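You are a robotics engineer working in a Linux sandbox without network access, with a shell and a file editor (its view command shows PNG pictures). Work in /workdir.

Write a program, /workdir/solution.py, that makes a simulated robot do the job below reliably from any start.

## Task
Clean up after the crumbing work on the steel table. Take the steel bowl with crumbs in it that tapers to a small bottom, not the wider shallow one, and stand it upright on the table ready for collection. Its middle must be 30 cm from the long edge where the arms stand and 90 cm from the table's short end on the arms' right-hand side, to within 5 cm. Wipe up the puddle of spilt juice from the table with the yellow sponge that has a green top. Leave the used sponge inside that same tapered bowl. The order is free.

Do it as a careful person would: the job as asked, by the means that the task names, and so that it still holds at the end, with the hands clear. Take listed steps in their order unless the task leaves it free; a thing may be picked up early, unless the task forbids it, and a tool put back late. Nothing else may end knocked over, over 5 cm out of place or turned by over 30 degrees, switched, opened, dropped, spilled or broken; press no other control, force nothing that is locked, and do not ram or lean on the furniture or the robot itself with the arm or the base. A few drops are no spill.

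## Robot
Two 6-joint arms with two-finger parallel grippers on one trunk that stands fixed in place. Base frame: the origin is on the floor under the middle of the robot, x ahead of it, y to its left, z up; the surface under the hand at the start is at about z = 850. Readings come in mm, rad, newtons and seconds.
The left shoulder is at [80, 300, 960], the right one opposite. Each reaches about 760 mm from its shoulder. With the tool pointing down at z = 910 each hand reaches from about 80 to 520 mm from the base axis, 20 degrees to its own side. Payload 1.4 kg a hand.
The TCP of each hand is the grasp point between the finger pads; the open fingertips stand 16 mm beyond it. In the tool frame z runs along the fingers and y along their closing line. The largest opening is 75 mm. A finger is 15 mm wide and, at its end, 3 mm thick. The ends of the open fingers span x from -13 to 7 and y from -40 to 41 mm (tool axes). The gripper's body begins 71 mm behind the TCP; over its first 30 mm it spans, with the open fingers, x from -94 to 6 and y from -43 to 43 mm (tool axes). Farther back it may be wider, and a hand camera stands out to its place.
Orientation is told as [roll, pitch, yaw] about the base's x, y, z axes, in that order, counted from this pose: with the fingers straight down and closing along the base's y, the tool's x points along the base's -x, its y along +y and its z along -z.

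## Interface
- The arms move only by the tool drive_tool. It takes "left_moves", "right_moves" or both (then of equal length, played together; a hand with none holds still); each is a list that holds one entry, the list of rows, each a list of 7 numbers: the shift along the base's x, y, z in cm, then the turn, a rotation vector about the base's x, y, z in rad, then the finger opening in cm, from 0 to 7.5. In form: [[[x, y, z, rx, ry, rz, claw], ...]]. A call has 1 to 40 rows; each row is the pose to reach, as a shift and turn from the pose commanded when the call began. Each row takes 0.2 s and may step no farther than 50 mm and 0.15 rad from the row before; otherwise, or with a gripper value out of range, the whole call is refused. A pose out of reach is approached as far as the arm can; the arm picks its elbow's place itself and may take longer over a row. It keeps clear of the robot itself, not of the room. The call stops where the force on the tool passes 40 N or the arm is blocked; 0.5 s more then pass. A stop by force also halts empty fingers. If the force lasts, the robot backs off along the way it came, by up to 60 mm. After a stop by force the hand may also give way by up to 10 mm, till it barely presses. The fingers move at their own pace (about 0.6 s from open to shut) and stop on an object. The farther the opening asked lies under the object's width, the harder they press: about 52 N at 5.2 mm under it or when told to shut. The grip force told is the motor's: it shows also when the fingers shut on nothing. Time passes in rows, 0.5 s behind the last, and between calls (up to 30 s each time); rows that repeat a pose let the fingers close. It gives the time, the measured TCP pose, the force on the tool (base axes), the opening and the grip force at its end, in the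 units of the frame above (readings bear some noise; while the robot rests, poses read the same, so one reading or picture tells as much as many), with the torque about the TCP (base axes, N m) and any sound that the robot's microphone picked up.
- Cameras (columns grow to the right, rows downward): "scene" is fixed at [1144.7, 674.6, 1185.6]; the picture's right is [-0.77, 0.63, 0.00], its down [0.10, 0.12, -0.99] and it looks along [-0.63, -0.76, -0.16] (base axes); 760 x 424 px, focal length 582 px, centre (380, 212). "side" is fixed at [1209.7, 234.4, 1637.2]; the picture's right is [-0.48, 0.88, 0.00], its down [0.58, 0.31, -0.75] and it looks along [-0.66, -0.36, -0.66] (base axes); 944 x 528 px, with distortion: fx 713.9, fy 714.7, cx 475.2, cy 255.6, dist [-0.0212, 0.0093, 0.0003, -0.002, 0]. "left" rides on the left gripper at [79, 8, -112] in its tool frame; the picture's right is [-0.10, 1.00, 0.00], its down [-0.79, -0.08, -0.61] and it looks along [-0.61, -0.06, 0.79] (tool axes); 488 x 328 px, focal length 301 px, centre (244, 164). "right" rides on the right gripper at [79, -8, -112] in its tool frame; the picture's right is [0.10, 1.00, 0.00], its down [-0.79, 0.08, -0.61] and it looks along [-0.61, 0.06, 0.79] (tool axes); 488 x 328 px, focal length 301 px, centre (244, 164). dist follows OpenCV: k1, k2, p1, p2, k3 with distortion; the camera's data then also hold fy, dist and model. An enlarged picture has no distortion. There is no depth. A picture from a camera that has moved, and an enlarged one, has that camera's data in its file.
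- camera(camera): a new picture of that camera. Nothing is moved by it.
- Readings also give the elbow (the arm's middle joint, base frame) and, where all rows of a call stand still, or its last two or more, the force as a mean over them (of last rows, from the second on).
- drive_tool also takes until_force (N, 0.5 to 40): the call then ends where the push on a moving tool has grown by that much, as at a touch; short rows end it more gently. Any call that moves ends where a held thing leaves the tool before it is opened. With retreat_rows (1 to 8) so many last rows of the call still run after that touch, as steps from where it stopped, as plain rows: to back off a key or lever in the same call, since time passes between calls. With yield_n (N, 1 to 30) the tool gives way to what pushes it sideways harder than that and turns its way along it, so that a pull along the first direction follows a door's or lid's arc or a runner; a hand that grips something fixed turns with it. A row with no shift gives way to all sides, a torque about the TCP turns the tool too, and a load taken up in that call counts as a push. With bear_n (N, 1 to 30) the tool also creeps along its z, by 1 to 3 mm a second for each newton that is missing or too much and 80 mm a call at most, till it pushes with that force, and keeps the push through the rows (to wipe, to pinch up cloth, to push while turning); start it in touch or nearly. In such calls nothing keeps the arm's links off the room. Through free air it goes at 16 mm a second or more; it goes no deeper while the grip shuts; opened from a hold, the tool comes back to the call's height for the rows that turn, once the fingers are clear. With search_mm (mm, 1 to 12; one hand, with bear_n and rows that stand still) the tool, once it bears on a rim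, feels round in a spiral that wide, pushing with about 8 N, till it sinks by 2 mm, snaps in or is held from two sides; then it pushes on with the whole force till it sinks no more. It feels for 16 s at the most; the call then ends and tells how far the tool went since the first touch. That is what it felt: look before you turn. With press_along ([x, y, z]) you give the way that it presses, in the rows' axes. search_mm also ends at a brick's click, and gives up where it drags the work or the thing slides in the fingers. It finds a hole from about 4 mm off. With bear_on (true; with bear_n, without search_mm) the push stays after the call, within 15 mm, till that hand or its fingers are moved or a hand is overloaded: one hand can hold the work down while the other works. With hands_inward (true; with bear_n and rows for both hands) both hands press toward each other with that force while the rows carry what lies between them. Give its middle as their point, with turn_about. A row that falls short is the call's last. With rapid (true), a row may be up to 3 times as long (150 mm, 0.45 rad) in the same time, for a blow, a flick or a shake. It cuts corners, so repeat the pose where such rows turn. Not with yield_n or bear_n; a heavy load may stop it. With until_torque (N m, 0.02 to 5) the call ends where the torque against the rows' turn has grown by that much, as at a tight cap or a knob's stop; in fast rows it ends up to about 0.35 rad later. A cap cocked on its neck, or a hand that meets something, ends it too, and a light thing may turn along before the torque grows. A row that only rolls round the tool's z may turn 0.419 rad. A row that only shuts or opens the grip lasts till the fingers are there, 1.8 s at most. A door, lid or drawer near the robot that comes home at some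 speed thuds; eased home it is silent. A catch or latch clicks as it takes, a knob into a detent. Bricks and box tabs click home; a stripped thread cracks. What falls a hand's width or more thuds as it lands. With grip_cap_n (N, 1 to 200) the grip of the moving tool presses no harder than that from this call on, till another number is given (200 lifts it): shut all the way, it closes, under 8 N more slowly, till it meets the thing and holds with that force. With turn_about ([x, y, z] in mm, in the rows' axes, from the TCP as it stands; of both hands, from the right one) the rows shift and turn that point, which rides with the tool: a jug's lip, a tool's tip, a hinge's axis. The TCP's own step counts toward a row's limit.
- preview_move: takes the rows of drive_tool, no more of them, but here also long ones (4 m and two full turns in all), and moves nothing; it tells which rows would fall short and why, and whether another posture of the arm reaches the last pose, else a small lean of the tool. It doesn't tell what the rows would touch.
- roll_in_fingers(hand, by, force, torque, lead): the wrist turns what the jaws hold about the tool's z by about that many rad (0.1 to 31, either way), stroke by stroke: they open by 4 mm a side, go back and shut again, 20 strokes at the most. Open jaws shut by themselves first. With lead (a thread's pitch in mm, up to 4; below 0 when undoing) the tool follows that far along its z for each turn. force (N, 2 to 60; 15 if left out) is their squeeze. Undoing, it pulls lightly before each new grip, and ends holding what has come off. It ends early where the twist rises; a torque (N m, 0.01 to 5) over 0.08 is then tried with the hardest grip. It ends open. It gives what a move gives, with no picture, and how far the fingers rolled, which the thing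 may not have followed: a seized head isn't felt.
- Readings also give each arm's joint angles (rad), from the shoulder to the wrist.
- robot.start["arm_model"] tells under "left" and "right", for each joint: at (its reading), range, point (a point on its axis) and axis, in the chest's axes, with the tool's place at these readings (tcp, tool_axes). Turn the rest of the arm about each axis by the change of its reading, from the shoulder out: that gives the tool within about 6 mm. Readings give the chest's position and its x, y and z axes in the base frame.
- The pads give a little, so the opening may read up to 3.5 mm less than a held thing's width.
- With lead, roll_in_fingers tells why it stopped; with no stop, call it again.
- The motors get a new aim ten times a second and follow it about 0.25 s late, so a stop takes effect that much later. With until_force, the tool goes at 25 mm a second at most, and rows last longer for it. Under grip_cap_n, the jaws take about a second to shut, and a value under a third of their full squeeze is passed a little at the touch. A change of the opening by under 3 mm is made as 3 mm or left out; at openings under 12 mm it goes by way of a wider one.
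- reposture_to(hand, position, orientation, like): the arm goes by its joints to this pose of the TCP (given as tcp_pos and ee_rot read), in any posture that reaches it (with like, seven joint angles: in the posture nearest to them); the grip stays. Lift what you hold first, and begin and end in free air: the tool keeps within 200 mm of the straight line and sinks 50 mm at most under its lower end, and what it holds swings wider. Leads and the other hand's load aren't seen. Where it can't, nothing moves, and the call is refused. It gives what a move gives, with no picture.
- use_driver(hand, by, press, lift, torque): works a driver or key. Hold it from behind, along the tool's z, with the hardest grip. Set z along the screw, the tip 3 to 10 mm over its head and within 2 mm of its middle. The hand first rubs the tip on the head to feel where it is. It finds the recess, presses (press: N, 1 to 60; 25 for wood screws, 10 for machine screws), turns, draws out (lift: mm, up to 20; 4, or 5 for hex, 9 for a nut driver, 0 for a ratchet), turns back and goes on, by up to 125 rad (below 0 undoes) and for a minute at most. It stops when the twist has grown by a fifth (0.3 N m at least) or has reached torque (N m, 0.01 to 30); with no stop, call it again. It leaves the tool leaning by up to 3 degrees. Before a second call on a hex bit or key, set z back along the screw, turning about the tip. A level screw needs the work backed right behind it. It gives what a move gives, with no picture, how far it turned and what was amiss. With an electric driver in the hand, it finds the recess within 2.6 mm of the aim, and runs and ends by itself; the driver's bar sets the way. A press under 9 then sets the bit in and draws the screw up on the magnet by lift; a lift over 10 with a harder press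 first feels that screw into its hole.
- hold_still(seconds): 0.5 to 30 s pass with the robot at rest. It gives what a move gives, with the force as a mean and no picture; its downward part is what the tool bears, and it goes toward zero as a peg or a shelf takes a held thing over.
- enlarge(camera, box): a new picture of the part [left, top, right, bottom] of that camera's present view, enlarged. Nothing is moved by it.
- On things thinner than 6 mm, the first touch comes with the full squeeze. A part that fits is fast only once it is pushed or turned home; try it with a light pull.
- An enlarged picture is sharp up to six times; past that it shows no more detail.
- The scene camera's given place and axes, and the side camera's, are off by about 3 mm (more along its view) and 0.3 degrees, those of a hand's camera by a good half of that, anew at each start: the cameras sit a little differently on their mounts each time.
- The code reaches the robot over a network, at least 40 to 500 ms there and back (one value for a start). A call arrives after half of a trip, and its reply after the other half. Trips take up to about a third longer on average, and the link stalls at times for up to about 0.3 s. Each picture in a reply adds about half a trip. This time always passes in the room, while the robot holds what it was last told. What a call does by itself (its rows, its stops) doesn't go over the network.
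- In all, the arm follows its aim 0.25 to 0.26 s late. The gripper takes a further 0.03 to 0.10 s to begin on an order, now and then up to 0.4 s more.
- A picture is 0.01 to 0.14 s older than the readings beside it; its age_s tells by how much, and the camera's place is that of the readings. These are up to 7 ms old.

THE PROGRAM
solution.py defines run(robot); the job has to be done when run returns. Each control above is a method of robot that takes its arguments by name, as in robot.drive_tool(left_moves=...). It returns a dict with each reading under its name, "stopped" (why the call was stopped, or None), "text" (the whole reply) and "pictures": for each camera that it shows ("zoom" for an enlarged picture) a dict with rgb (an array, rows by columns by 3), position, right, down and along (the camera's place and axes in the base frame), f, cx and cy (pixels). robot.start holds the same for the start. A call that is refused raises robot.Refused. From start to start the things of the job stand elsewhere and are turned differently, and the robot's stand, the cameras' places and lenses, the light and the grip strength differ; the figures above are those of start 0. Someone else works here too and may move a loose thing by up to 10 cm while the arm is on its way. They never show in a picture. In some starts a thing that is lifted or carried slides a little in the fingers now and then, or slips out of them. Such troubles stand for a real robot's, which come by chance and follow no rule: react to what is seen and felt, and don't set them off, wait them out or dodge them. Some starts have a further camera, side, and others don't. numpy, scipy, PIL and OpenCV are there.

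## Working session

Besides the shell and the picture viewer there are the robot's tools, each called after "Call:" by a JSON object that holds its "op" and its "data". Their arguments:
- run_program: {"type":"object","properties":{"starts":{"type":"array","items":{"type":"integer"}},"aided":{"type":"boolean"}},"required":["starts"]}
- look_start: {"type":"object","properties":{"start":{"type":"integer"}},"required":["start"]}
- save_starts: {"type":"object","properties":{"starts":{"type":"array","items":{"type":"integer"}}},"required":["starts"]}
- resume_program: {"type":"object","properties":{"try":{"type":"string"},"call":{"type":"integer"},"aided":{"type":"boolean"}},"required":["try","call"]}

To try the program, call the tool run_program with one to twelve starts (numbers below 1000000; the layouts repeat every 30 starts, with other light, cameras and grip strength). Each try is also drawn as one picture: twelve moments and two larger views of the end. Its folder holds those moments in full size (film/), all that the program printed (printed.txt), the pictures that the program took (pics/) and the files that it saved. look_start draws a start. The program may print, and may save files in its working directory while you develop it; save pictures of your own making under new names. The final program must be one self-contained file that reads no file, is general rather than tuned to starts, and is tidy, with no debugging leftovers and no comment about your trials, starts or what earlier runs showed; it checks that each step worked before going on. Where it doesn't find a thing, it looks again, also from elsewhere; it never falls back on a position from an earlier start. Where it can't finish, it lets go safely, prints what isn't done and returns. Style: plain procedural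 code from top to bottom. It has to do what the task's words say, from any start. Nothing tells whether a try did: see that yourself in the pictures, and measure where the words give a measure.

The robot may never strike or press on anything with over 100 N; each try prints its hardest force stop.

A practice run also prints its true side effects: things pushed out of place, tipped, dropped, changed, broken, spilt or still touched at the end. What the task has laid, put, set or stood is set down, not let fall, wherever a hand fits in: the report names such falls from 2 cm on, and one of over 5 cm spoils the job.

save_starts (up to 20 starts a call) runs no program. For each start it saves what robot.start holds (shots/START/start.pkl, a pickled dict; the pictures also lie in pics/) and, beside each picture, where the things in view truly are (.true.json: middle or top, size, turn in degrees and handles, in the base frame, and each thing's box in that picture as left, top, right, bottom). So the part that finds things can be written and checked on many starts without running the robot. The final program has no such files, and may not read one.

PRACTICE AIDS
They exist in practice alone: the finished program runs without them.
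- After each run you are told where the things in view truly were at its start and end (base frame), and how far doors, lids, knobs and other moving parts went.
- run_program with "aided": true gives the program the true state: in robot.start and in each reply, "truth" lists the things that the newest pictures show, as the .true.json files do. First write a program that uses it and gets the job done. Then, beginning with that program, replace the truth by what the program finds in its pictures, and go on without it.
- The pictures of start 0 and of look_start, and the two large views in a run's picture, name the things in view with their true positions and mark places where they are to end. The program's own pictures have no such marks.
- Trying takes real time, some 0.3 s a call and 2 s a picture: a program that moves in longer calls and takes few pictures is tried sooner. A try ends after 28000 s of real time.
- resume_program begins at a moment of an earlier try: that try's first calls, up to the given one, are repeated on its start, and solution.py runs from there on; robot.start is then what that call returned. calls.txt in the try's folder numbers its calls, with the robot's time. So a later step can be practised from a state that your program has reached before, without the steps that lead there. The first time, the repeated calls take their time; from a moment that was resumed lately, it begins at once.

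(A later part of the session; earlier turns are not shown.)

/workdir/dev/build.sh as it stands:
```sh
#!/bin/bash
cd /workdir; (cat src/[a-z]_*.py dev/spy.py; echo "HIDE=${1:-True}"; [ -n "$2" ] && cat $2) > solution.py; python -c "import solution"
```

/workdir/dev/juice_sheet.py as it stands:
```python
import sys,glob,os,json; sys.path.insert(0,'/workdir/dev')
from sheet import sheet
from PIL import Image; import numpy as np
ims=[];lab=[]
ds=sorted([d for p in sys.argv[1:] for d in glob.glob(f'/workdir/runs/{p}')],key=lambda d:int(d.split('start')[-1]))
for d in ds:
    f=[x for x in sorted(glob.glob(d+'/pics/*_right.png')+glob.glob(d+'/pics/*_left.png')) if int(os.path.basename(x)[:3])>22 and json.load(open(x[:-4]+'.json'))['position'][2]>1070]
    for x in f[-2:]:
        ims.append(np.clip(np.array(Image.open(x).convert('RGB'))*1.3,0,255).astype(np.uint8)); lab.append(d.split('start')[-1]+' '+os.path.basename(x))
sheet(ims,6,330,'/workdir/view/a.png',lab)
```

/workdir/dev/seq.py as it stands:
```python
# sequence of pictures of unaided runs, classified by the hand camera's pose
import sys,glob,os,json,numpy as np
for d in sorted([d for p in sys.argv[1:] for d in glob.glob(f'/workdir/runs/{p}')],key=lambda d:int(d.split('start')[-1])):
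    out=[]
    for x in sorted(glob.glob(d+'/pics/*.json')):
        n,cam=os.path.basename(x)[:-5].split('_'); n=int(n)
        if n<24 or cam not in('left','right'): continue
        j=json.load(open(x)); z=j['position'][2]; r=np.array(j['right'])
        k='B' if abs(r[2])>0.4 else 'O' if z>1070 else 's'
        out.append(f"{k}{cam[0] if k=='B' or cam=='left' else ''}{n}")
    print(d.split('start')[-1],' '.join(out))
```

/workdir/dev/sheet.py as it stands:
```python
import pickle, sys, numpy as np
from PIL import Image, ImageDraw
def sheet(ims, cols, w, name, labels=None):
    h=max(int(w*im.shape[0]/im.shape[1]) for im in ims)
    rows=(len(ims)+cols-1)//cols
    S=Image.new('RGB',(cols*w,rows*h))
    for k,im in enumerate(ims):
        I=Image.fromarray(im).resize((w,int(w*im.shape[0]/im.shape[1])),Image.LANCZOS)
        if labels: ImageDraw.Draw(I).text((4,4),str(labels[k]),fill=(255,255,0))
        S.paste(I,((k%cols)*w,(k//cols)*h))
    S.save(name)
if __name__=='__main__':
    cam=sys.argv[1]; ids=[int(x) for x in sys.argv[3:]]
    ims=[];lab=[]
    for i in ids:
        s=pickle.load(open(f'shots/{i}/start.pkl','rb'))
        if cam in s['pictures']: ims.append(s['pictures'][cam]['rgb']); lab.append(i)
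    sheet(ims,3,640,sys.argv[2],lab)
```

Call:
{"op": "run_program", "data": {"starts": [921,922,923,924,925,926,927,928,929]}}

```text
start 921: the program ran to its end; ended at 172 s after 99 calls; force stops 0; side effects: none; picture: runs/041_start921/film.png
truly, at the start (base frame, mm): tapered steel bowl middle [686.0, -134.0, 880.0], turned 88.0 degrees; steel table top [930.0, 150.0, 850.0], turned -90.0 degrees; sponge middle [380.0, 10.0, 866.0]; wiping rag middle [400.0, -620.0, 855.0], its own corners [[365.0, -692.0, 852.0], [336.0, -674.0, 851.0], [331.0, -649.0, 860.0], [409.0, -697.0, 851.0]], 30% lying open; large shallow steel bowl middle [641.0, -530.0, 875.0], turned -90.0 degrees
truly, at the end (base frame, mm): tapered steel bowl middle [634.0, 193.0, 880.0], turned 113.0 degrees; steel table top [930.0, 150.0, 850.0], turned -90.0 degrees; sponge middle [630.0, 197.0, 868.0]; wiping rag middle [400.0, -620.0, 855.0], its own corners [[365.0, -692.0, 852.0], [336.0, -674.0, 851.0], [331.0, -649.0, 860.0], [409.0, -697.0, 851.0]], 30% lying open; large shallow steel bowl middle [641.0, -530.0, 875.0], turned -90.0 degrees
The job is done.

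start 922: the program ran to its end; ended at 232 s after 110 calls; force stops 0; side effects: none; picture: runs/041_start922/film.png
truly, at the start (base frame, mm): tapered steel bowl middle [637.0, -141.0, 880.0], turned 117.0 degrees; steel table top [880.0, 150.0, 850.0], turned -90.0 degrees; sponge middle [315.0, 80.0, 866.0]; large shallow steel bowl middle [591.0, -530.0, 875.0], turned -90.0 degrees; wiping rag middle [350.0, -620.0, 855.0], its own corners [[315.0, -692.0, 852.0], [286.0, -674.0, 851.0], [281.0, -649.0, 860.0], [359.0, -697.0, 851.0]], 30% lying open
truly, at the end (base frame, mm): tapered steel bowl middle [577.0, 193.0, 880.0], turned 141.0 degrees; steel table top [880.0, 150.0, 850.0], turned -90.0 degrees; sponge middle [572.0, 200.0, 869.0]; wiping rag middle [350.0, -620.0, 855.0], its own corners [[315.0, -692.0, 852.0], [286.0, -674.0, 851.0], [281.0, -649.0, 860.0], [359.0, -697.0, 851.0]], 30% lying open; large shallow steel bowl middle [591.0, -530.0, 875.0], turned -90.0 degrees
The job is done.

start 923: the program ran to its end; ended at 212 s after 113 calls; force stops 0; side effects: none; picture: runs/041_start923/film.png
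truly, at the start (base frame, mm): tapered steel bowl middle [682.0, -193.0, 880.0], turned 77.0 degrees; steel table top [930.0, 100.0, 850.0], turned -90.0 degrees; sponge middle [392.0, -16.0, 866.0]; wiping rag middle [400.0, -670.0, 855.0], its own corners [[365.0, -742.0, 852.0], [336.0, -724.0, 851.0], [331.0, -699.0, 860.0], [409.0, -747.0, 851.0]], 30% lying open; large shallow steel bowl middle [641.0, -580.0, 875.0], turned -90.0 degrees
truly, at the end (base frame, mm): tapered steel bowl middle [625.0, 153.0, 880.0], turned 104.0 degrees; steel table top [930.0, 100.0, 850.0], turned -90.0 degrees; sponge middle [623.0, 149.0, 868.0]; wiping rag middle [400.0, -670.0, 855.0], its own corners [[365.0, -742.0, 852.0], [336.0, -724.0, 851.0], [331.0, -699.0, 860.0], [409.0, -747.0, 851.0]], 30% lying open; large shallow steel bowl middle [641.0, -580.0, 875.0], turned -90.0 degrees
The job is done.

start 924: the program ran to its end; ended at 185 s after 95 calls; force stops 0; side effects: none; picture: runs/041_start924/film.png
truly, at the start (base frame, mm): tapered steel bowl middle [683.0, -222.0, 880.0], turned -110.0 degrees; steel table top [930.0, 50.0, 850.0], turned -90.0 degrees; sponge middle [378.0, -88.0, 866.0]; large shallow steel bowl middle [641.0, -630.0, 875.0], turned -90.0 degrees; wiping rag middle [400.0, -720.0, 855.0], its own corners [[365.0, -792.0, 852.0], [336.0, -774.0, 851.0], [331.0, -749.0, 860.0], [409.0, -797.0, 851.0]], 30% lying open
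truly, at the end (base frame, mm): tapered steel bowl middle [635.0, 93.0, 880.0], turned -82.0 degrees; steel table top [930.0, 50.0, 850.0], turned -90.0 degrees; sponge middle [631.0, 91.0, 868.0]; wiping rag middle [400.0, -720.0, 855.0], its own corners [[365.0, -792.0, 852.0], [336.0, -774.0, 851.0], [331.0, -749.0, 860.0], [409.0, -797.0, 851.0]], 30% lying open; large shallow steel bowl middle [641.0, -630.0, 875.0], turned -90.0 degrees
The job is done.

start 925: the program ran to its end; ended at 178 s after 97 calls; force stops 0; side effects: none; picture: runs/041_start925/film.png
truly, at the start (base frame, mm): tapered steel bowl middle [630.0, -229.0, 880.0], turned 46.0 degrees; steel table top [880.0, 50.0, 850.0], turned -90.0 degrees; sponge middle [359.0, 75.0, 866.0]; large shallow steel bowl middle [591.0, -630.0, 875.0], turned -90.0 degrees; wiping rag middle [350.0, -720.0, 855.0], its own corners [[315.0, -792.0, 852.0], [286.0, -774.0, 851.0], [281.0, -749.0, 860.0], [359.0, -797.0, 851.0]], 30% lying open
truly, at the end (base frame, mm): tapered steel bowl middle [583.0, 89.0, 880.0], turned 73.0 degrees; steel table top [880.0, 50.0, 850.0], turned -90.0 degrees; sponge middle [588.0, 92.0, 868.0]; wiping rag middle [350.0, -720.0, 855.0], its own corners [[315.0, -792.0, 852.0], [286.0, -774.0, 851.0], [281.0, -749.0, 860.0], [359.0, -797.0, 851.0]], 30% lying open; large shallow steel bowl middle [591.0, -630.0, 875.0], turned -90.0 degrees
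The job is done.

start 926: the program ran to its end; ended at 179 s after 102 calls; force stops 0; side effects: none; picture: runs/041_start926/film.png
truly, at the start (base frame, mm): tapered steel bowl middle [651.0, -230.0, 880.0], turned 33.0 degrees; steel table top [930.0, 50.0, 850.0], turned -90.0 degrees; sponge middle [415.0, 42.0, 866.0]; large shallow steel bowl middle [641.0, -630.0, 875.0], turned -90.0 degrees
truly, at the end (base frame, mm): tapered steel bowl middle [619.0, 105.0, 880.0], turned 59.0 degrees; steel table top [930.0, 50.0, 850.0], turned -90.0 degrees; sponge middle [626.0, 101.0, 868.0]; wiping rag middle [400.0, -720.0, 855.0], its own corners [[365.0, -792.0, 852.0], [336.0, -774.0, 851.0], [331.0, -749.0, 860.0], [409.0, -797.0, 851.0]], 30% lying open; large shallow steel bowl middle [641.0, -630.0, 875.0], turned -90.0 degrees
The job is done.

start 927: the program ran to its end; ended at 251 s after 116 calls; force stops 0; side effects: none; picture: runs/041_start927/film.png
truly, at the start (base frame, mm): tapered steel bowl middle [660.0, -116.0, 880.0], turned -96.0 degrees; steel table top [930.0, 150.0, 850.0], turned -90.0 degrees; sponge middle [432.0, 89.0, 866.0]; wiping rag middle [400.0, -620.0, 855.0], its own corners [[365.0, -692.0, 852.0], [336.0, -674.0, 851.0], [331.0, -649.0, 860.0], [409.0, -697.0, 851.0]], 30% lying open; large shallow steel bowl middle [641.0, -530.0, 875.0], turned -90.0 degrees
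truly, at the end (base frame, mm): tapered steel bowl middle [634.0, 186.0, 880.0], turned -73.0 degrees; steel table top [930.0, 150.0, 850.0], turned -90.0 degrees; sponge middle [641.0, 186.0, 869.0]; wiping rag middle [400.0, -620.0, 855.0], its own corners [[365.0, -692.0, 852.0], [336.0, -674.0, 851.0], [331.0, -649.0, 860.0], [409.0, -697.0, 851.0]], 30% lying open; large shallow steel bowl middle [641.0, -530.0, 875.0], turned -90.0 degrees
The job is done.

start 928: the program ran to its end; ended at 223 s after 119 calls; force stops 0; side effects: none; picture: runs/041_start928/film.png
truly, at the start (base frame, mm): tapered steel bowl middle [676.0, -212.0, 880.0], turned -50.0 degrees; steel table top [930.0, 50.0, 850.0], turned -90.0 degrees; sponge middle [419.0, -44.0, 866.0]; large shallow steel bowl middle [641.0, -630.0, 875.0], turned -90.0 degrees; wiping rag middle [400.0, -720.0, 855.0], its own corners [[365.0, -792.0, 852.0], [336.0, -774.0, 851.0], [331.0, -749.0, 860.0], [409.0, -797.0, 851.0]], 30% lying open
truly, at the end (base frame, mm): tapered steel bowl middle [628.0, 107.0, 880.0], turned -27.0 degrees; steel table top [930.0, 50.0, 850.0], turned -90.0 degrees; sponge middle [636.0, 111.0, 869.0]; wiping rag middle [400.0, -720.0, 855.0], its own corners [[365.0, -792.0, 852.0], [336.0, -774.0, 851.0], [331.0, -749.0, 860.0], [409.0, -797.0, 851.0]], 30% lying open; large shallow steel bowl middle [641.0, -630.0, 875.0], turned -90.0 degrees
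The job is done.

start 929: the program ran to its end; ended at 197 s after 110 calls; force stops 0; side effects: none; picture: runs/041_start929/film.png
truly, at the start (base frame, mm): tapered steel bowl middle [635.0, -219.0, 880.0], turned 100.0 degrees; steel table top [880.0, 50.0, 850.0], turned -90.0 degrees; sponge middle [400.0, -13.0, 866.0]; large shallow steel bowl middle [591.0, -630.0, 875.0], turned -90.0 degrees; wiping rag middle [350.0, -720.0, 855.0], its own corners [[315.0, -792.0, 852.0], [286.0, -774.0, 851.0], [281.0, -749.0, 860.0], [359.0, -797.0, 851.0]], 30% lying open
truly, at the end (base frame, mm): tapered steel bowl middle [583.0, 92.0, 880.0], turned 122.0 degrees; steel table top [880.0, 50.0, 850.0], turned -90.0 degrees; sponge middle [589.0, 85.0, 869.0]; wiping rag middle [350.0, -720.0, 855.0], its own corners [[315.0, -792.0, 852.0], [286.0, -774.0, 851.0], [281.0, -749.0, 860.0], [359.0, -797.0, 851.0]], 30% lying open; large shallow steel bowl middle [591.0, -630.0, 875.0], turned -90.0 degrees
The job is done.
```

```bash
cd /workdir; python dev/juice_sheet.py '040_*' '041_*'; python dev/seq.py '040_*' '041_*'
python - <<'EOF'
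import numpy as np
R={912:((630,192),(641,-530),(635,195)),913:((673,100),(691,-630),(671,97)),914:((627,153),(641,-580),(630,156)),915:((630,186),(641,-530),(637,190)),916:((629,145),(641,-580),(628,149)),917:((580,137),(591,-580),(587,132)),918:((627,115),(641,-630),(627,112)),919:((626,90),(641,-630),(633,93)),920:((676,95),(691,-630),(683,94)),
921:((634,193),(641,-530),(630,197)),922:((577,193),(591,-530),(572,200)),923:((625,153),(641,-580),(623,149)),924:((635,93),(641,-630),(631,91)),925:((583,89),(591,-630),(588,92)),926:((619,105),(641,-630),(626,101)),927:((634,186),(641,-530),(641,186)),928:((628,107),(641,-630),(636,111)),929:((583,92),(591,-630),(589,85))}
print([(k,round(np.linalg.norm(b-(np.array(s)+(-11,730)))),round(np.linalg.norm(np.array(p)-b))) for k,(b,s,p) in R.items()])
EOF
md5sum solution.py /tmp/solution_039.py
```

```text
912 O32 Br37 Br53 O57 s59 s62 s64 s66 O90 Br93 Br96 Br115
913 O33 Br38 Br55 O59 s62 s64 s66 s69 O93 Br96 Br99 Br119
914 O33 Br38 Br53 O57 s60 s62 s64 s67 O90 Br93 Br96 Br113
915 s25 O34 Br39 Br56 O60 s62 s65 s67 s70 O94 Br97 Br100 Br119
916 s24 O31 Br36 Br52 O56 sl60 sl62 sl64 sl67 s78 s81 s83 s85 O105 Br108 Br111 Bl131
917 s25 O34 Br39 Br54 O58 s60 s63 s65 s68 O93 Br96 Br99 Br116
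918 O32 Br37 Br52 O56 s58 s61 s63 s65 O87 Br89 Br93 Bl113
919 s24 O32 Br37 Br55 O59 s61 s64 s66 s69 O89 Br92 Br95 Br116 Br119 Bl137
920 s24 O32 Br37 Br55 O59 s61 s64 s66 s69 O90 Br93 Br96 Bl118
921 O33 Br38 Br54 O58 s60 s63 s65 s67 O91 Br94 Br97 Br116
922 s25 O32 Br37 Br40 Br55 O59 s62 s64 s67 s69 O90 Br93 Br97 Br116 Br131
923 s24 O33 Br38 Br54 Br58 Br73 O77 s79 s82 s84 s86 s89 O109 Br112 Br115 Br133
924 s24 O33 Br38 Br53 O57 s59 s62 s64 s66 O89 Br91 Br95 Br114
925 O32 Br37 Br52 O56 s58 s61 s63 s65 O90 Br93 Br96 Br115
926 O33 Br38 Br55 O59 s61 s64 s66 s68 O92 Br95 Br98 Bl120
927 s24 O32 Br37 Br40 Br55 O59 sl63 sl65 sl68 sl70 s81 s84 s86 s88 O112 Br114 Br117 Br136
928 s24 O32 Br37 Br40 Br57 O61 s64 s66 s69 s71 s74 O98 Br101 Br104 Br120 Br123 Br140
929 O32 Br37 Br52 Br55 Br69 O73 s75 s78 s80 s82 O105 Br107 Br110 Br129
[(912, 8, 6), (913, 7, 4), (914, 4, 4), (915, 14, 8), (916, 5, 4), (917, 13, 9), (918, 15, 3), (919, 11, 8), (920, 6, 7), (921, 8, 6), (922, 8, 9), (923, 6, 4), (924, 9, 4), (925, 11, 6), (926, 12, 8), (927, 15, 7), (928, 7, 9), (929, 9, 9)]
54c498449ed6b814704f931264d13471  solution.py
54c498449ed6b814704f931264d13471  /tmp/solution_039.py
```

View /workdir/view/a.png

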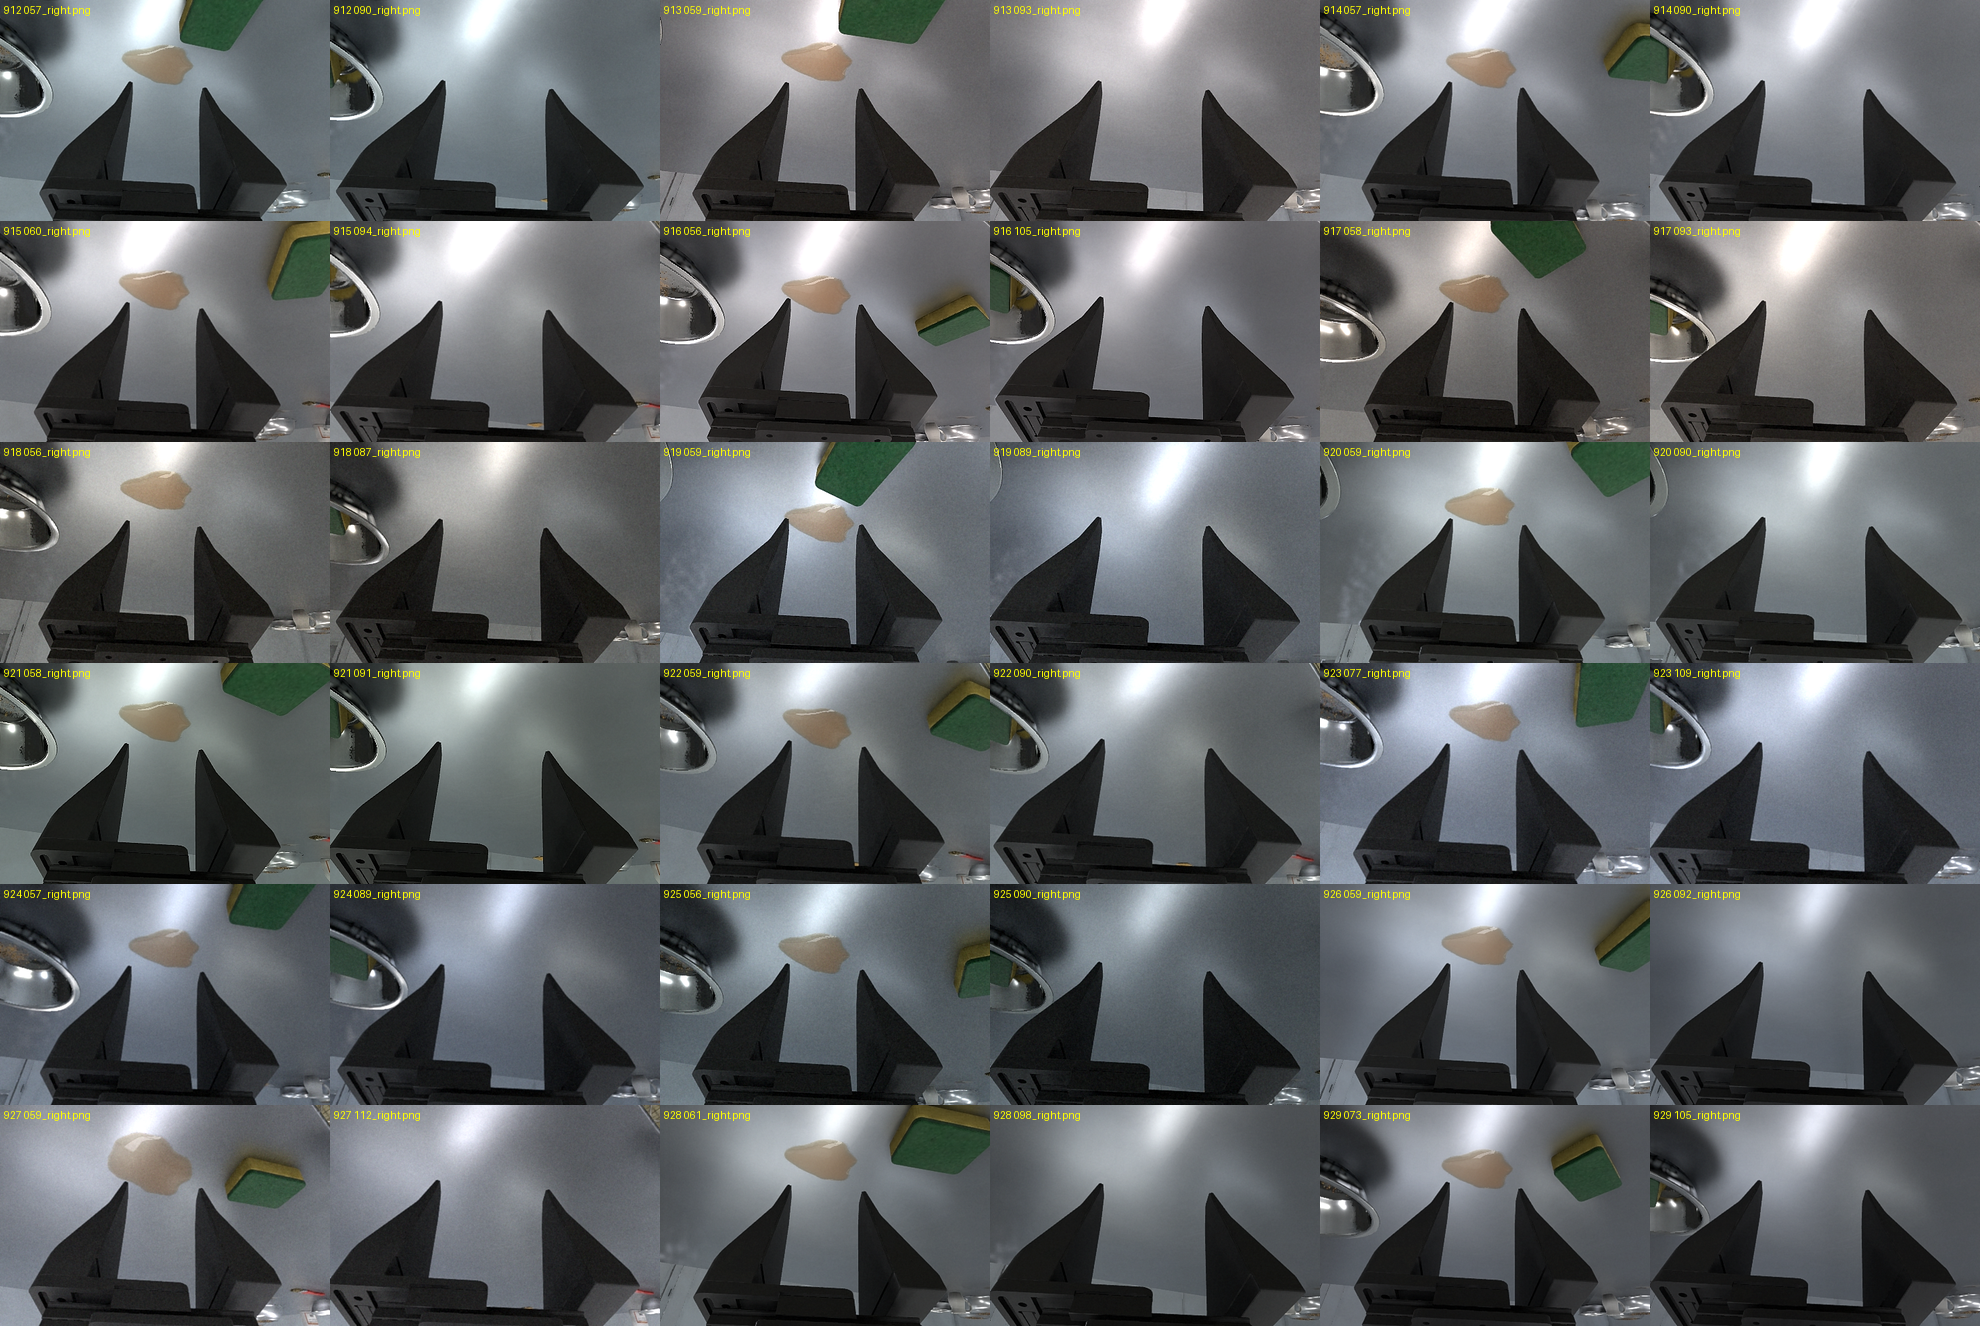

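```bash
cd /workdir; for s in "039_start901 37 53" "039_start905 39 54" "041_start923 38 54" "041_start929 37 52" "039_start904 99 119" "040_start919 95 116" "041_start922 97 116" "041_start928 104 120" "041_start924 38 53"; do set -- $s; echo -n "$1: "; awk -v a=$2 -v b=$3 '$1>=a && $1<=b {printf "%s:%s(%.1f) ", $1, substr($4,1,1), $2-t} {t=$2}' runs/$1/calls.txt; echo; done
```

```text
039_start901: 37:d(1.0) 38:d(0.9) 39:d(1.6) 40:d(1.6) 41:d(1.8) 42:d(1.4) 43:d(2.2) 44:d(1.0) 45:c(0.1) 46:e(0.1) 47:d(2.0) 48:c(0.0) 49:e(0.2) 50:d(3.5) 51:d(1.4) 52:d(1.0) 53:d(1.0) 
039_start905: 39:d(1.4) 40:d(1.5) 41:d(2.0) 42:d(1.5) 43:d(2.0) 44:d(1.4) 45:c(0.2) 46:e(0.2) 47:d(1.7) 48:c(0.1) 49:e(0.2) 50:d(3.6) 51:d(1.4) 52:d(1.0) 53:d(1.1) 54:d(1.4) 
041_start923: 38:d(1.5) 39:d(1.1) 40:d(1.9) 41:d(1.8) 42:d(2.0) 43:d(1.5) 44:d(2.2) 45:d(1.8) 46:c(0.2) 47:e(0.5) 48:d(2.5) 49:c(0.3) 50:e(0.4) 51:d(4.0) 52:d(1.8) 53:d(1.2) 54:d(1.2) 
041_start929: 37:d(1.2) 38:d(1.5) 39:d(1.5) 40:d(2.3) 41:d(1.9) 42:d(2.0) 43:d(1.5) 44:c(0.2) 45:e(0.2) 46:d(2.2) 47:c(0.1) 48:e(0.2) 49:d(4.0) 50:d(1.6) 51:d(1.1) 52:d(1.1) 
039_start904: 99:e(0.2) 100:d(1.7) 101:c(0.1) 102:e(0.2) 103:d(3.3) 104:d(1.6) 105:d(1.3) 106:d(1.0) 107:d(1.0) 108:d(1.0) 109:d(2.3) 110:d(1.5) 111:d(2.3) 112:d(4.8) 113:d(4.4) 114:c(0.2) 115:e(0.1) 116:d(1.9) 117:c(0.1) 118:e(0.2) 119:d(6.1) 
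040_start919: 95:c(0.4) 96:e(0.6) 97:d(1.9) 98:c(0.4) 99:e(0.6) 100:d(3.6) 101:d(1.8) 102:d(1.3) 103:d(1.3) 104:d(1.2) 105:d(1.8) 106:d(1.5) 107:d(2.0) 108:d(1.9) 109:d(2.5) 110:r(1.0) 111:d(4.7) 112:d(4.6) 113:c(0.4) 114:e(0.6) 115:d(6.2) 116:e(0.4) 
041_start922: 97:d(2.0) 98:d(1.3) 99:d(1.3) 100:d(1.3) 101:d(1.4) 102:d(1.3) 103:d(2.3) 104:d(1.8) 105:d(2.3) 106:d(1.4) 107:c(0.4) 108:e(0.7) 109:d(6.5) 110:e(0.4) 
041_start928: 104:d(1.6) 105:d(1.1) 106:d(1.4) 107:d(1.1) 108:d(2.0) 109:d(2.0) 110:d(2.0) 111:d(1.9) 112:d(2.1) 113:d(1.6) 114:d(2.2) 115:d(1.7) 116:c(0.3) 117:e(0.4) 118:d(6.3) 119:e(0.2) 
041_start924: 38:d(1.2) 39:d(1.8) 40:d(1.8) 41:d(2.0) 42:d(2.0) 43:d(2.2) 44:d(1.6) 45:c(0.3) 46:e(0.4) 47:d(6.8) 48:c(0.3) 49:d(3.0) 50:c(0.3) 51:d(2.7) 52:c(0.2) 53:d(1.8) 
```

```bash
cd /workdir; bash dev/build.sh False; tail -1 solution.py
```

```text
HIDE=False
```

Call:
{"op": "run_program", "data": {"starts": [901,904,905,919,922,923,928,929], "aided": true}}

```text
start 901: the program ran to its end; ended at 163 s after 95 calls; force stops 0; side effects: none; picture: runs/042_start901/film.png
truly, at the start (base frame, mm): tapered steel bowl middle [684.0, -226.0, 880.0], turned -3.0 degrees; sponge middle [421.0, 57.0, 866.0]; large shallow steel bowl middle [641.0, -630.0, 875.0], turned -90.0 degrees; wiping rag middle [400.0, -720.0, 855.0], its own corners [[365.0, -792.0, 852.0], [336.0, -774.0, 851.0], [331.0, -749.0, 860.0], [409.0, -797.0, 851.0]], 30% lying open
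truly, at the end (base frame, mm): tapered steel bowl middle [629.0, 81.0, 880.0], turned 17.0 degrees; sponge middle [637.0, 84.0, 868.0]; wiping rag middle [400.0, -720.0, 855.0], its own corners [[365.0, -792.0, 852.0], [336.0, -774.0, 851.0], [331.0, -749.0, 860.0], [409.0, -797.0, 851.0]], 30% lying open; large shallow steel bowl middle [641.0, -630.0, 875.0], turned -90.0 degrees
The job is done. cpu 24s stops 0

start 904: the program ran to its end; ended at 199 s after 115 calls; force stops 0; side effects: none; picture: runs/042_start904/film.png
truly, at the start (base frame, mm): tapered steel bowl middle [671.0, -230.0, 880.0], turned -90.0 degrees; steel table top [930.0, 50.0, 850.0], turned -90.0 degrees; sponge middle [434.0, 36.0, 866.0]; large shallow steel bowl middle [641.0, -630.0, 875.0], turned -90.0 degrees; wiping rag middle [400.0, -720.0, 855.0], its own corners [[365.0, -792.0, 852.0], [336.0, -774.0, 851.0], [331.0, -749.0, 860.0], [409.0, -797.0, 851.0]], 30% lying open
truly, at the end (base frame, mm): tapered steel bowl middle [631.0, 88.0, 880.0], turned -74.0 degrees; steel table top [930.0, 50.0, 850.0], turned -90.0 degrees; sponge middle [639.0, 91.0, 868.0]; wiping rag middle [400.0, -720.0, 855.0], its own corners [[365.0, -792.0, 852.0], [336.0, -774.0, 851.0], [331.0, -749.0, 860.0], [409.0, -797.0, 851.0]], 30% lying open; large shallow steel bowl middle [641.0, -630.0, 875.0], turned -90.0 degrees
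The job is done. cpu 25s stops 0

start 905: the program ran to its end; ended at 227 s after 115 calls; force stops 0; side effects: none; picture: runs/042_start905/film.png
truly, at the start (base frame, mm): tapered steel bowl middle [617.0, -119.0, 880.0], turned 173.0 degrees; steel table top [880.0, 150.0, 850.0], turned -90.0 degrees; sponge middle [374.0, 131.0, 866.0]; large shallow steel bowl middle [591.0, -530.0, 875.0], turned -90.0 degrees; wiping rag middle [350.0, -620.0, 855.0], its own corners [[315.0, -692.0, 852.0], [286.0, -674.0, 851.0], [281.0, -649.0, 860.0], [359.0, -697.0, 851.0]], 30% lying open
truly, at the end (base frame, mm): tapered steel bowl middle [575.0, 187.0, 880.0], turned -170.0 degrees; steel table top [880.0, 150.0, 850.0], turned -90.0 degrees; sponge middle [582.0, 190.0, 869.0]; wiping rag middle [350.0, -620.0, 855.0], its own corners [[315.0, -692.0, 852.0], [286.0, -674.0, 851.0], [281.0, -649.0, 860.0], [359.0, -697.0, 851.0]], 30% lying open; large shallow steel bowl middle [591.0, -530.0, 875.0], turned -90.0 degrees
The job is done. cpu 28s stops 0

start 919: the program ran to its end; ended at 230 s after 116 calls; force stops 0; side effects: none; picture: runs/042_start919/film.png
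truly, at the start (base frame, mm): tapered steel bowl middle [651.0, -230.0, 880.0], turned -30.0 degrees; steel table top [930.0, 50.0, 850.0], turned -90.0 degrees; sponge middle [404.0, -160.0, 866.0]; large shallow steel bowl middle [641.0, -630.0, 875.0], turned -90.0 degrees; wiping rag middle [400.0, -720.0, 855.0], its own corners [[365.0, -792.0, 852.0], [336.0, -774.0, 851.0], [331.0, -749.0, 860.0], [409.0, -797.0, 851.0]], 30% lying open
truly, at the end (base frame, mm): tapered steel bowl middle [628.0, 85.0, 880.0], turned -6.0 degrees; steel table top [930.0, 50.0, 850.0], turned -90.0 degrees; sponge middle [630.0, 90.0, 868.0]; wiping rag middle [400.0, -720.0, 855.0], its own corners [[365.0, -792.0, 852.0], [336.0, -774.0, 851.0], [331.0, -749.0, 860.0], [409.0, -797.0, 851.0]], 30% lying open; large shallow steel bowl middle [641.0, -630.0, 875.0], turned -90.0 degrees
The job is done. cpu 23s stops 0

start 922: the program ran to its end; ended at 224 s after 106 calls; force stops 0; side effects: none; picture: runs/042_start922/film.png
truly, at the start (base frame, mm): tapered steel bowl middle [637.0, -141.0, 880.0], turned 117.0 degrees; steel table top [880.0, 150.0, 850.0], turned -90.0 degrees; sponge middle [315.0, 80.0, 866.0]; large shallow steel bowl middle [591.0, -530.0, 875.0], turned -90.0 degrees; wiping rag middle [350.0, -620.0, 855.0], its own corners [[315.0, -692.0, 852.0], [286.0, -674.0, 851.0], [281.0, -649.0, 860.0], [359.0, -697.0, 851.0]], 30% lying open
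truly, at the end (base frame, mm): tapered steel bowl middle [573.0, 195.0, 880.0], turned 145.0 degrees; steel table top [880.0, 150.0, 850.0], turned -90.0 degrees; sponge middle [573.0, 203.0, 869.0]; wiping rag middle [350.0, -620.0, 855.0], its own corners [[315.0, -692.0, 852.0], [286.0, -674.0, 851.0], [281.0, -649.0, 860.0], [359.0, -697.0, 851.0]], 30% lying open; large shallow steel bowl middle [591.0, -530.0, 875.0], turned -90.0 degrees
The job is done. cpu 24s stops 0

start 923: the program ran to its end; ended at 213 s after 112 calls; force stops 0; side effects: none; picture: runs/042_start923/film.png
truly, at the start (base frame, mm): tapered steel bowl middle [682.0, -193.0, 880.0], turned 77.0 degrees; steel table top [930.0, 100.0, 850.0], turned -90.0 degrees; sponge middle [392.0, -16.0, 866.0]; wiping rag middle [400.0, -670.0, 855.0], its own corners [[365.0, -742.0, 852.0], [336.0, -724.0, 851.0], [331.0, -699.0, 860.0], [409.0, -747.0, 851.0]], 30% lying open; large shallow steel bowl middle [641.0, -580.0, 875.0], turned -90.0 degrees
truly, at the end (base frame, mm): tapered steel bowl middle [623.0, 154.0, 880.0], turned 107.0 degrees; steel table top [930.0, 100.0, 850.0], turned -90.0 degrees; sponge middle [619.0, 153.0, 868.0]; wiping rag middle [400.0, -670.0, 855.0], its own corners [[365.0, -742.0, 852.0], [336.0, -724.0, 851.0], [331.0, -699.0, 860.0], [409.0, -747.0, 851.0]], 30% lying open; large shallow steel bowl middle [641.0, -580.0, 875.0], turned -90.0 degrees
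The job is done. cpu 24s stops 0

start 928: the program ran to its end; ended at 208 s after 103 calls; force stops 0; side effects: none; picture: runs/042_start928/film.png
truly, at the start (base frame, mm): tapered steel bowl middle [676.0, -212.0, 880.0], turned -50.0 degrees; steel table top [930.0, 50.0, 850.0], turned -90.0 degrees; sponge middle [419.0, -44.0, 866.0]; large shallow steel bowl middle [641.0, -630.0, 875.0], turned -90.0 degrees; wiping rag middle [400.0, -720.0, 855.0], its own corners [[365.0, -792.0, 852.0], [336.0, -774.0, 851.0], [331.0, -749.0, 860.0], [409.0, -797.0, 851.0]], 30% lying open
truly, at the end (base frame, mm): tapered steel bowl middle [630.0, 110.0, 880.0], turned -27.0 degrees; steel table top [930.0, 50.0, 850.0], turned -90.0 degrees; sponge middle [625.0, 114.0, 868.0]; wiping rag middle [400.0, -720.0, 855.0], its own corners [[365.0, -792.0, 852.0], [336.0, -774.0, 851.0], [331.0, -749.0, 860.0], [409.0, -797.0, 851.0]], 30% lying open; large shallow steel bowl middle [641.0, -630.0, 875.0], turned -90.0 degrees
The job is done. cpu 21s stops 0

start 929: the program ran to its end; ended at 176 s after 94 calls; force stops 0; side effects: none; picture: runs/042_start929/film.png
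truly, at the start (base frame, mm): tapered steel bowl middle [635.0, -219.0, 880.0], turned 100.0 degrees; steel table top [880.0, 50.0, 850.0], turned -90.0 degrees; sponge middle [400.0, -13.0, 866.0]; large shallow steel bowl middle [591.0, -630.0, 875.0], turned -90.0 degrees; wiping rag middle [350.0, -720.0, 855.0], its own corners [[315.0, -792.0, 852.0], [286.0, -774.0, 851.0], [281.0, -749.0, 860.0], [359.0, -797.0, 851.0]], 30% lying open
truly, at the end (base frame, mm): tapered steel bowl middle [583.0, 92.0, 880.0], turned 123.0 degrees; steel table top [880.0, 50.0, 850.0], turned -90.0 degrees; sponge middle [589.0, 97.0, 868.0]; wiping rag middle [350.0, -720.0, 855.0], its own corners [[315.0, -792.0, 852.0], [286.0, -774.0, 851.0], [281.0, -749.0, 860.0], [359.0, -797.0, 851.0]], 30% lying open; large shallow steel bowl middle [591.0, -630.0, 875.0], turned -90.0 degrees
The job is done. cpu 23s stops 0
```

```bash
cd /workdir; cat > dev/peek.py <<'EOF'
import numpy as np
def run(robot):
    s=robot.start
    print('stopped',s.get('stopped'),' | '.join(l for l in s.get('text','').split('\n') if l.startswith(('time','right_tcp','right_cont','right_wid','right_grip'))))
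    r=robot.camera(camera='scene')
    T={t['name'].split()[0]:t for t in r.get('truth') or []}
    print('bowl',T['tapered']['centre'],'tilt',T['tapered'].get('tilt'))
EOF
cp dev/peek.py solution.py
for s in "039_start901 28 47" "039_start905 28 47" "041_start923 28 48" "041_start929 28 46" "039_start904 80 101" "040_start919 76 98" "041_start922 78 97" "041_start928 85 104" "041_start924 28 47"; do set -- $s; echo -n "$1: "; awk -v a=$2 -v b=$3 '$1>=a && $1<=b {printf "%s:%s(%.1f) ", $1, substr($4,1,1), $2-t} {t=$2}' runs/$1/calls.txt; echo; done; grep -h "bear_along" runs/042_*/trace.txt | grep -c False; grep "bear_along\|face_bowl\|watch_bowl" runs/042_start923/trace.txt | cut -c1-220 | head -12
```

```text
039_start901: 28:c(0.1) 29:c(0.2) 30:e(0.3) 31:d(5.6) 32:c(0.1) 33:e(0.1) 34:d(3.5) 35:d(1.4) 36:d(1.0) 37:d(1.0) 38:d(0.9) 39:d(1.6) 40:d(1.6) 41:d(1.8) 42:d(1.4) 43:d(2.2) 44:d(1.0) 45:c(0.1) 46:e(0.1) 47:d(2.0) 
039_start905: 28:d(3.2) 29:c(0.1) 30:c(0.2) 31:e(0.4) 32:d(5.9) 33:c(0.1) 34:e(0.2) 35:d(3.8) 36:d(1.7) 37:d(1.2) 38:d(1.3) 39:d(1.4) 40:d(1.5) 41:d(2.0) 42:d(1.5) 43:d(2.0) 44:d(1.4) 45:c(0.2) 46:e(0.2) 47:d(1.7) 
041_start923: 28:d(3.4) 29:c(0.3) 30:c(0.5) 31:e(0.6) 32:d(6.1) 33:c(0.3) 34:e(0.4) 35:d(3.9) 36:d(1.6) 37:d(1.2) 38:d(1.5) 39:d(1.1) 40:d(1.9) 41:d(1.8) 42:d(2.0) 43:d(1.5) 44:d(2.2) 45:d(1.8) 46:c(0.2) 47:e(0.5) 48:d(2.5) 
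041_start929: 28:c(0.1) 29:c(0.3) 30:e(1.0) 31:d(5.6) 32:c(0.1) 33:e(0.3) 34:d(3.9) 35:d(1.7) 36:d(1.3) 37:d(1.2) 38:d(1.5) 39:d(1.5) 40:d(2.3) 41:d(1.9) 42:d(2.0) 43:d(1.5) 44:c(0.2) 45:e(0.2) 46:d(2.2) 
039_start904: 80:d(2.0) 81:c(0.2) 82:e(0.1) 83:d(3.6) 84:d(1.4) 85:d(1.3) 86:d(1.2) 87:d(1.2) 88:d(1.2) 89:d(1.8) 90:d(1.9) 91:d(1.8) 92:d(1.9) 93:d(1.9) 94:d(2.0) 95:d(1.4) 96:d(2.2) 97:d(1.3) 98:c(0.1) 99:e(0.2) 100:d(1.7) 101:c(0.1) 
040_start919: 76:d(2.4) 77:c(0.4) 78:e(0.5) 79:d(3.8) 80:d(1.8) 81:d(1.3) 82:d(1.2) 83:d(1.3) 84:d(1.3) 85:d(1.9) 86:d(2.0) 87:d(2.2) 88:d(1.2) 89:d(2.1) 90:d(2.1) 91:d(2.0) 92:d(1.6) 93:d(2.5) 94:d(1.4) 95:c(0.4) 96:e(0.6) 97:d(1.9) 98:c(0.4) 
041_start922: 78:e(0.5) 79:d(4.5) 80:d(1.9) 81:d(1.5) 82:d(1.3) 83:d(1.4) 84:d(1.3) 85:d(2.2) 86:d(2.1) 87:d(1.3) 88:d(2.2) 89:d(2.2) 90:d(2.3) 91:d(1.7) 92:d(2.3) 93:d(1.3) 94:c(0.5) 95:e(0.6) 96:d(4.2) 97:d(2.0) 
041_start928: 85:e(0.4) 86:d(3.9) 87:d(1.5) 88:d(1.5) 89:d(1.4) 90:d(1.3) 91:d(1.1) 92:d(2.0) 93:d(1.3) 94:d(2.8) 95:d(1.6) 96:d(2.1) 97:d(1.3) 98:c(0.2) 99:e(0.4) 100:d(2.0) 101:c(0.2) 102:e(0.4) 103:d(3.8) 104:d(1.6) 
041_start924: 28:d(3.0) 29:c(0.3) 30:c(0.4) 31:e(0.7) 32:d(5.8) 33:c(0.3) 34:e(0.4) 35:d(4.1) 36:d(1.6) 37:d(1.2) 38:d(1.2) 39:d(1.8) 40:d(1.8) 41:d(2.0) 42:d(2.0) 43:d(2.2) 44:d(1.6) 45:c(0.3) 46:e(0.4) 47:d(6.8) 
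1
34 t52 watch_bowl [ 681.3 -186.8] true [ 682. -193.] tilt 0
34 t52 face_bowl right {middle=[ 686.7 -200.3] error=[10.2 -1.6 -2.7] match=0.41 lean=48.00 watched=[ 681.3 -186.8]} bowl=[ 684.  -193.6] stowed=False true [ 682. -193.] tilt 0
39 t62 bear_along right False miss [ 72.9 116.   -0.1] sag [ 0.  -1.2 -0.7 -2.5  0.1  0.2] w15.2
46 t71 watch_bowl [ 673.3 -187.4] true [ 674. -194.] tilt 0
46 t71 face_bowl right {middle=[ 675.8 -197.3] error=[ 7.8 -2.2 -2.6] match=0.43 lean=48.00 watched=[ 673.3 -187.4]} bowl=[ 674.6 -192.4] stowed=False true [ 674. -194.] tilt 0
53 t84 bear_along right True miss [ 1.3 -0.4  3. ] sag [ 0.  -1.1 -0.7 -2.9  0.2  0.5] w10.4
59 t92 watch_bowl [ 605.8 -326. ] true [ 608. -333.] tilt 0
59 t92 face_bowl right {middle=[ 607.9 -333. ] error=[ 9.5 -1.6 -2.4] match=0.41 lean=48.00 watched=[ 605.8 -326. ]} bowl=[ 606.9 -329.5] stowed=False true [ 608. -333.] tilt 0
73 t117 watch_bowl [ 614.4 -326.8] true [ 608. -333.] tilt 0
82 t154 watch_bowl [ 613.4 -326.4] true [ 608. -333.] tilt 0
84 t160 watch_bowl [ 606.3 -326.1] true [ 608. -333.] tilt 0
92 t176 watch_bowl [ 605.8 -325.8] true [ 608. -333.] tilt 0
```

Call:
{"op": "resume_program", "data": {"try": "runs/039_start901", "call": 39, "aided": true}}

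```text
start 901: the program ran to its end; ended at 60 s after 1 calls; force stops 0; side effects: bowl is still touched; sponge was laid on the spill, not wiped over it; picture: runs/043_start901/film.png
truly, at the start (base frame, mm): tapered steel bowl middle [684.0, -226.0, 880.0], turned -3.0 degrees; sponge middle [421.0, 57.0, 866.0]; large shallow steel bowl middle [641.0, -630.0, 875.0], turned -90.0 degrees; wiping rag middle [400.0, -720.0, 855.0], its own corners [[365.0, -792.0, 852.0], [336.0, -774.0, 851.0], [331.0, -749.0, 860.0], [409.0, -797.0, 851.0]], 30% lying open
truly, at the end (base frame, mm): tapered steel bowl middle [645.0, -301.0, 905.0], turned -11.0 degrees; sponge middle [421.0, 57.0, 866.0]; large shallow steel bowl middle [641.0, -630.0, 875.0], turned -90.0 degrees
stopped None time: 60.1 | right_tcp_pos: [552.6, -295.6, 929.9] | right_contact_force: [6.9, -0.8, -3.2] | right_width: 11.0 | right_gripper_force: 56.1
bowl [645.0, -301.0, 905.0] tilt 6
```

Call:
{"op": "resume_program", "data": {"try": "runs/039_start905", "call": 39, "aided": true}}

```text
start 905: the program ran to its end; ended at 64 s after 1 calls; force stops 0; side effects: bowl is still touched; sponge was laid on the spill, not wiped over it; picture: runs/044_start905/film.png
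truly, at the start (base frame, mm): tapered steel bowl middle [617.0, -119.0, 880.0], turned 173.0 degrees; steel table top [880.0, 150.0, 850.0], turned -90.0 degrees; sponge middle [374.0, 131.0, 866.0]; large shallow steel bowl middle [591.0, -530.0, 875.0], turned -90.0 degrees; wiping rag middle [350.0, -620.0, 855.0], its own corners [[315.0, -692.0, 852.0], [286.0, -674.0, 851.0], [281.0, -649.0, 860.0], [359.0, -697.0, 851.0]], 30% lying open
truly, at the end (base frame, mm): tapered steel bowl middle [607.0, -225.0, 925.0], turned 177.0 degrees; steel table top [880.0, 150.0, 850.0], turned -90.0 degrees; sponge middle [374.0, 131.0, 866.0]; large shallow steel bowl middle [591.0, -530.0, 875.0], turned -90.0 degrees
stopped None time: 63.7 | right_tcp_pos: [528.3, -196.2, 916.2] | right_contact_force: [7.8, 2.6, -2.6] | right_width: 11.2 | right_gripper_force: 57.5
bowl [607.0, -225.0, 925.0] tilt 16
```

Call:
{"op": "resume_program", "data": {"try": "runs/041_start923", "call": 40, "aided": true}}

```text
start 923: the program ran to its end; ended at 64 s after 1 calls; force stops 0; side effects: bowl is still touched; sponge was laid on the spill, not wiped over it; picture: runs/045_start923/film.png
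truly, at the start (base frame, mm): tapered steel bowl middle [682.0, -193.0, 880.0], turned 77.0 degrees; steel table top [930.0, 100.0, 850.0], turned -90.0 degrees; sponge middle [392.0, -16.0, 866.0]; wiping rag middle [400.0, -670.0, 855.0], its own corners [[365.0, -742.0, 852.0], [336.0, -724.0, 851.0], [331.0, -699.0, 860.0], [409.0, -747.0, 851.0]], 30% lying open; large shallow steel bowl middle [641.0, -580.0, 875.0], turned -90.0 degrees
truly, at the end (base frame, mm): tapered steel bowl middle [645.0, -268.0, 901.0], turned 70.0 degrees; steel table top [930.0, 100.0, 850.0], turned -90.0 degrees; sponge middle [392.0, -16.0, 866.0]; large shallow steel bowl middle [641.0, -580.0, 875.0], turned -90.0 degrees; wiping rag middle [400.0, -670.0, 855.0], its own corners [[365.0, -742.0, 852.0], [336.0, -724.0, 851.0], [331.0, -699.0, 860.0], [409.0, -747.0, 851.0]], 30% lying open
stopped None time: 64.0 | right_tcp_pos: [560.6, -262.9, 905.7] | right_contact_force: [1.7, 0.5, -2.0] | right_width: 11.1 | right_gripper_force: 56.0
bowl [645.0, -268.0, 901.0] tilt 4
```

Call:
{"op": "resume_program", "data": {"try": "runs/041_start929", "call": 38, "aided": true}}

```text
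start 929: the program ran to its end; ended at 57 s after 1 calls; force stops 0; side effects: bowl is still touched; sponge was laid on the spill, not wiped over it; picture: runs/046_start929/film.png
truly, at the start (base frame, mm): tapered steel bowl middle [635.0, -219.0, 880.0], turned 100.0 degrees; steel table top [880.0, 50.0, 850.0], turned -90.0 degrees; sponge middle [400.0, -13.0, 866.0]; large shallow steel bowl middle [591.0, -630.0, 875.0], turned -90.0 degrees; wiping rag middle [350.0, -720.0, 855.0], its own corners [[315.0, -792.0, 852.0], [286.0, -774.0, 851.0], [281.0, -749.0, 860.0], [359.0, -797.0, 851.0]], 30% lying open
truly, at the end (base frame, mm): tapered steel bowl middle [621.0, -303.0, 907.0], turned 85.0 degrees; steel table top [880.0, 50.0, 850.0], turned -90.0 degrees; sponge middle [400.0, -13.0, 866.0]; large shallow steel bowl middle [591.0, -630.0, 875.0], turned -90.0 degrees
stopped None time: 57.1 | right_tcp_pos: [537.6, -287.5, 911.9] | right_contact_force: [5.2, 1.0, -2.8] | right_width: 10.7 | right_gripper_force: 52.5
bowl [621.0, -303.0, 907.0] tilt 6
```

Call:
{"op": "resume_program", "data": {"try": "runs/039_start904", "call": 92, "aided": true}}

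```text
start 904: the program ran to its end; ended at 163 s after 1 calls; force stops 0; side effects: bowl is still touched; picture: runs/047_start904/film.png
truly, at the start (base frame, mm): tapered steel bowl middle [671.0, -230.0, 880.0], turned -90.0 degrees; steel table top [930.0, 50.0, 850.0], turned -90.0 degrees; sponge middle [434.0, 36.0, 866.0]; large shallow steel bowl middle [641.0, -630.0, 875.0], turned -90.0 degrees; wiping rag middle [400.0, -720.0, 855.0], its own corners [[365.0, -792.0, 852.0], [336.0, -774.0, 851.0], [331.0, -749.0, 860.0], [409.0, -797.0, 851.0]], 30% lying open
truly, at the end (base frame, mm): tapered steel bowl middle [604.0, -30.0, 920.0], turned -76.0 degrees; steel table top [930.0, 50.0, 850.0], turned -90.0 degrees; sponge middle [610.0, -29.0, 909.0]
stopped None time: 163.2 | right_tcp_pos: [518.0, -48.1, 930.8] | right_contact_force: [-6.0, -2.8, -3.5] | right_width: 11.1 | right_gripper_force: 52.3
bowl [604.0, -30.0, 920.0] tilt 11
```

Call:
{"op": "resume_program", "data": {"try": "runs/040_start919", "call": 89, "aided": true}}

```text
start 919: the program ran to its end; ended at 183 s after 1 calls; force stops 0; side effects: bowl is still touched; picture: runs/048_start919/film.png
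truly, at the start (base frame, mm): tapered steel bowl middle [651.0, -230.0, 880.0], turned -30.0 degrees; steel table top [930.0, 50.0, 850.0], turned -90.0 degrees; sponge middle [404.0, -160.0, 866.0]; large shallow steel bowl middle [641.0, -630.0, 875.0], turned -90.0 degrees; wiping rag middle [400.0, -720.0, 855.0], its own corners [[365.0, -792.0, 852.0], [336.0, -774.0, 851.0], [331.0, -749.0, 860.0], [409.0, -797.0, 851.0]], 30% lying open
truly, at the end (base frame, mm): tapered steel bowl middle [601.0, -28.0, 901.0], turned -9.0 degrees; steel table top [930.0, 50.0, 850.0], turned -90.0 degrees; sponge middle [598.0, -19.0, 889.0]
stopped None time: 182.5 | right_tcp_pos: [511.2, -54.4, 935.7] | right_contact_force: [-4.4, -2.7, -2.7] | right_width: 10.1 | right_gripper_force: 53.9
bowl [601.0, -28.0, 901.0] tilt 6
```

Call:
{"op": "resume_program", "data": {"try": "runs/041_start922", "call": 88, "aided": true}}

```text
start 922: the program ran to its end; ended at 193 s after 1 calls; force stops 0; side effects: bowl is still touched; picture: runs/049_start922/film.png
truly, at the start (base frame, mm): tapered steel bowl middle [637.0, -141.0, 880.0], turned 117.0 degrees; steel table top [880.0, 150.0, 850.0], turned -90.0 degrees; sponge middle [315.0, 80.0, 866.0]; large shallow steel bowl middle [591.0, -530.0, 875.0], turned -90.0 degrees; wiping rag middle [350.0, -620.0, 855.0], its own corners [[315.0, -692.0, 852.0], [286.0, -674.0, 851.0], [281.0, -649.0, 860.0], [359.0, -697.0, 851.0]], 30% lying open
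truly, at the end (base frame, mm): tapered steel bowl middle [590.0, 89.0, 896.0], turned 134.0 degrees; steel table top [880.0, 150.0, 850.0], turned -90.0 degrees; sponge middle [584.0, 94.0, 884.0]
stopped None time: 191.9 | right_tcp_pos: [511.6, 42.8, 920.6] | right_contact_force: [-9.8, -5.3, -3.6] | right_width: 11.1 | right_gripper_force: 51.1
bowl [590.0, 89.0, 896.0] tilt 2
```

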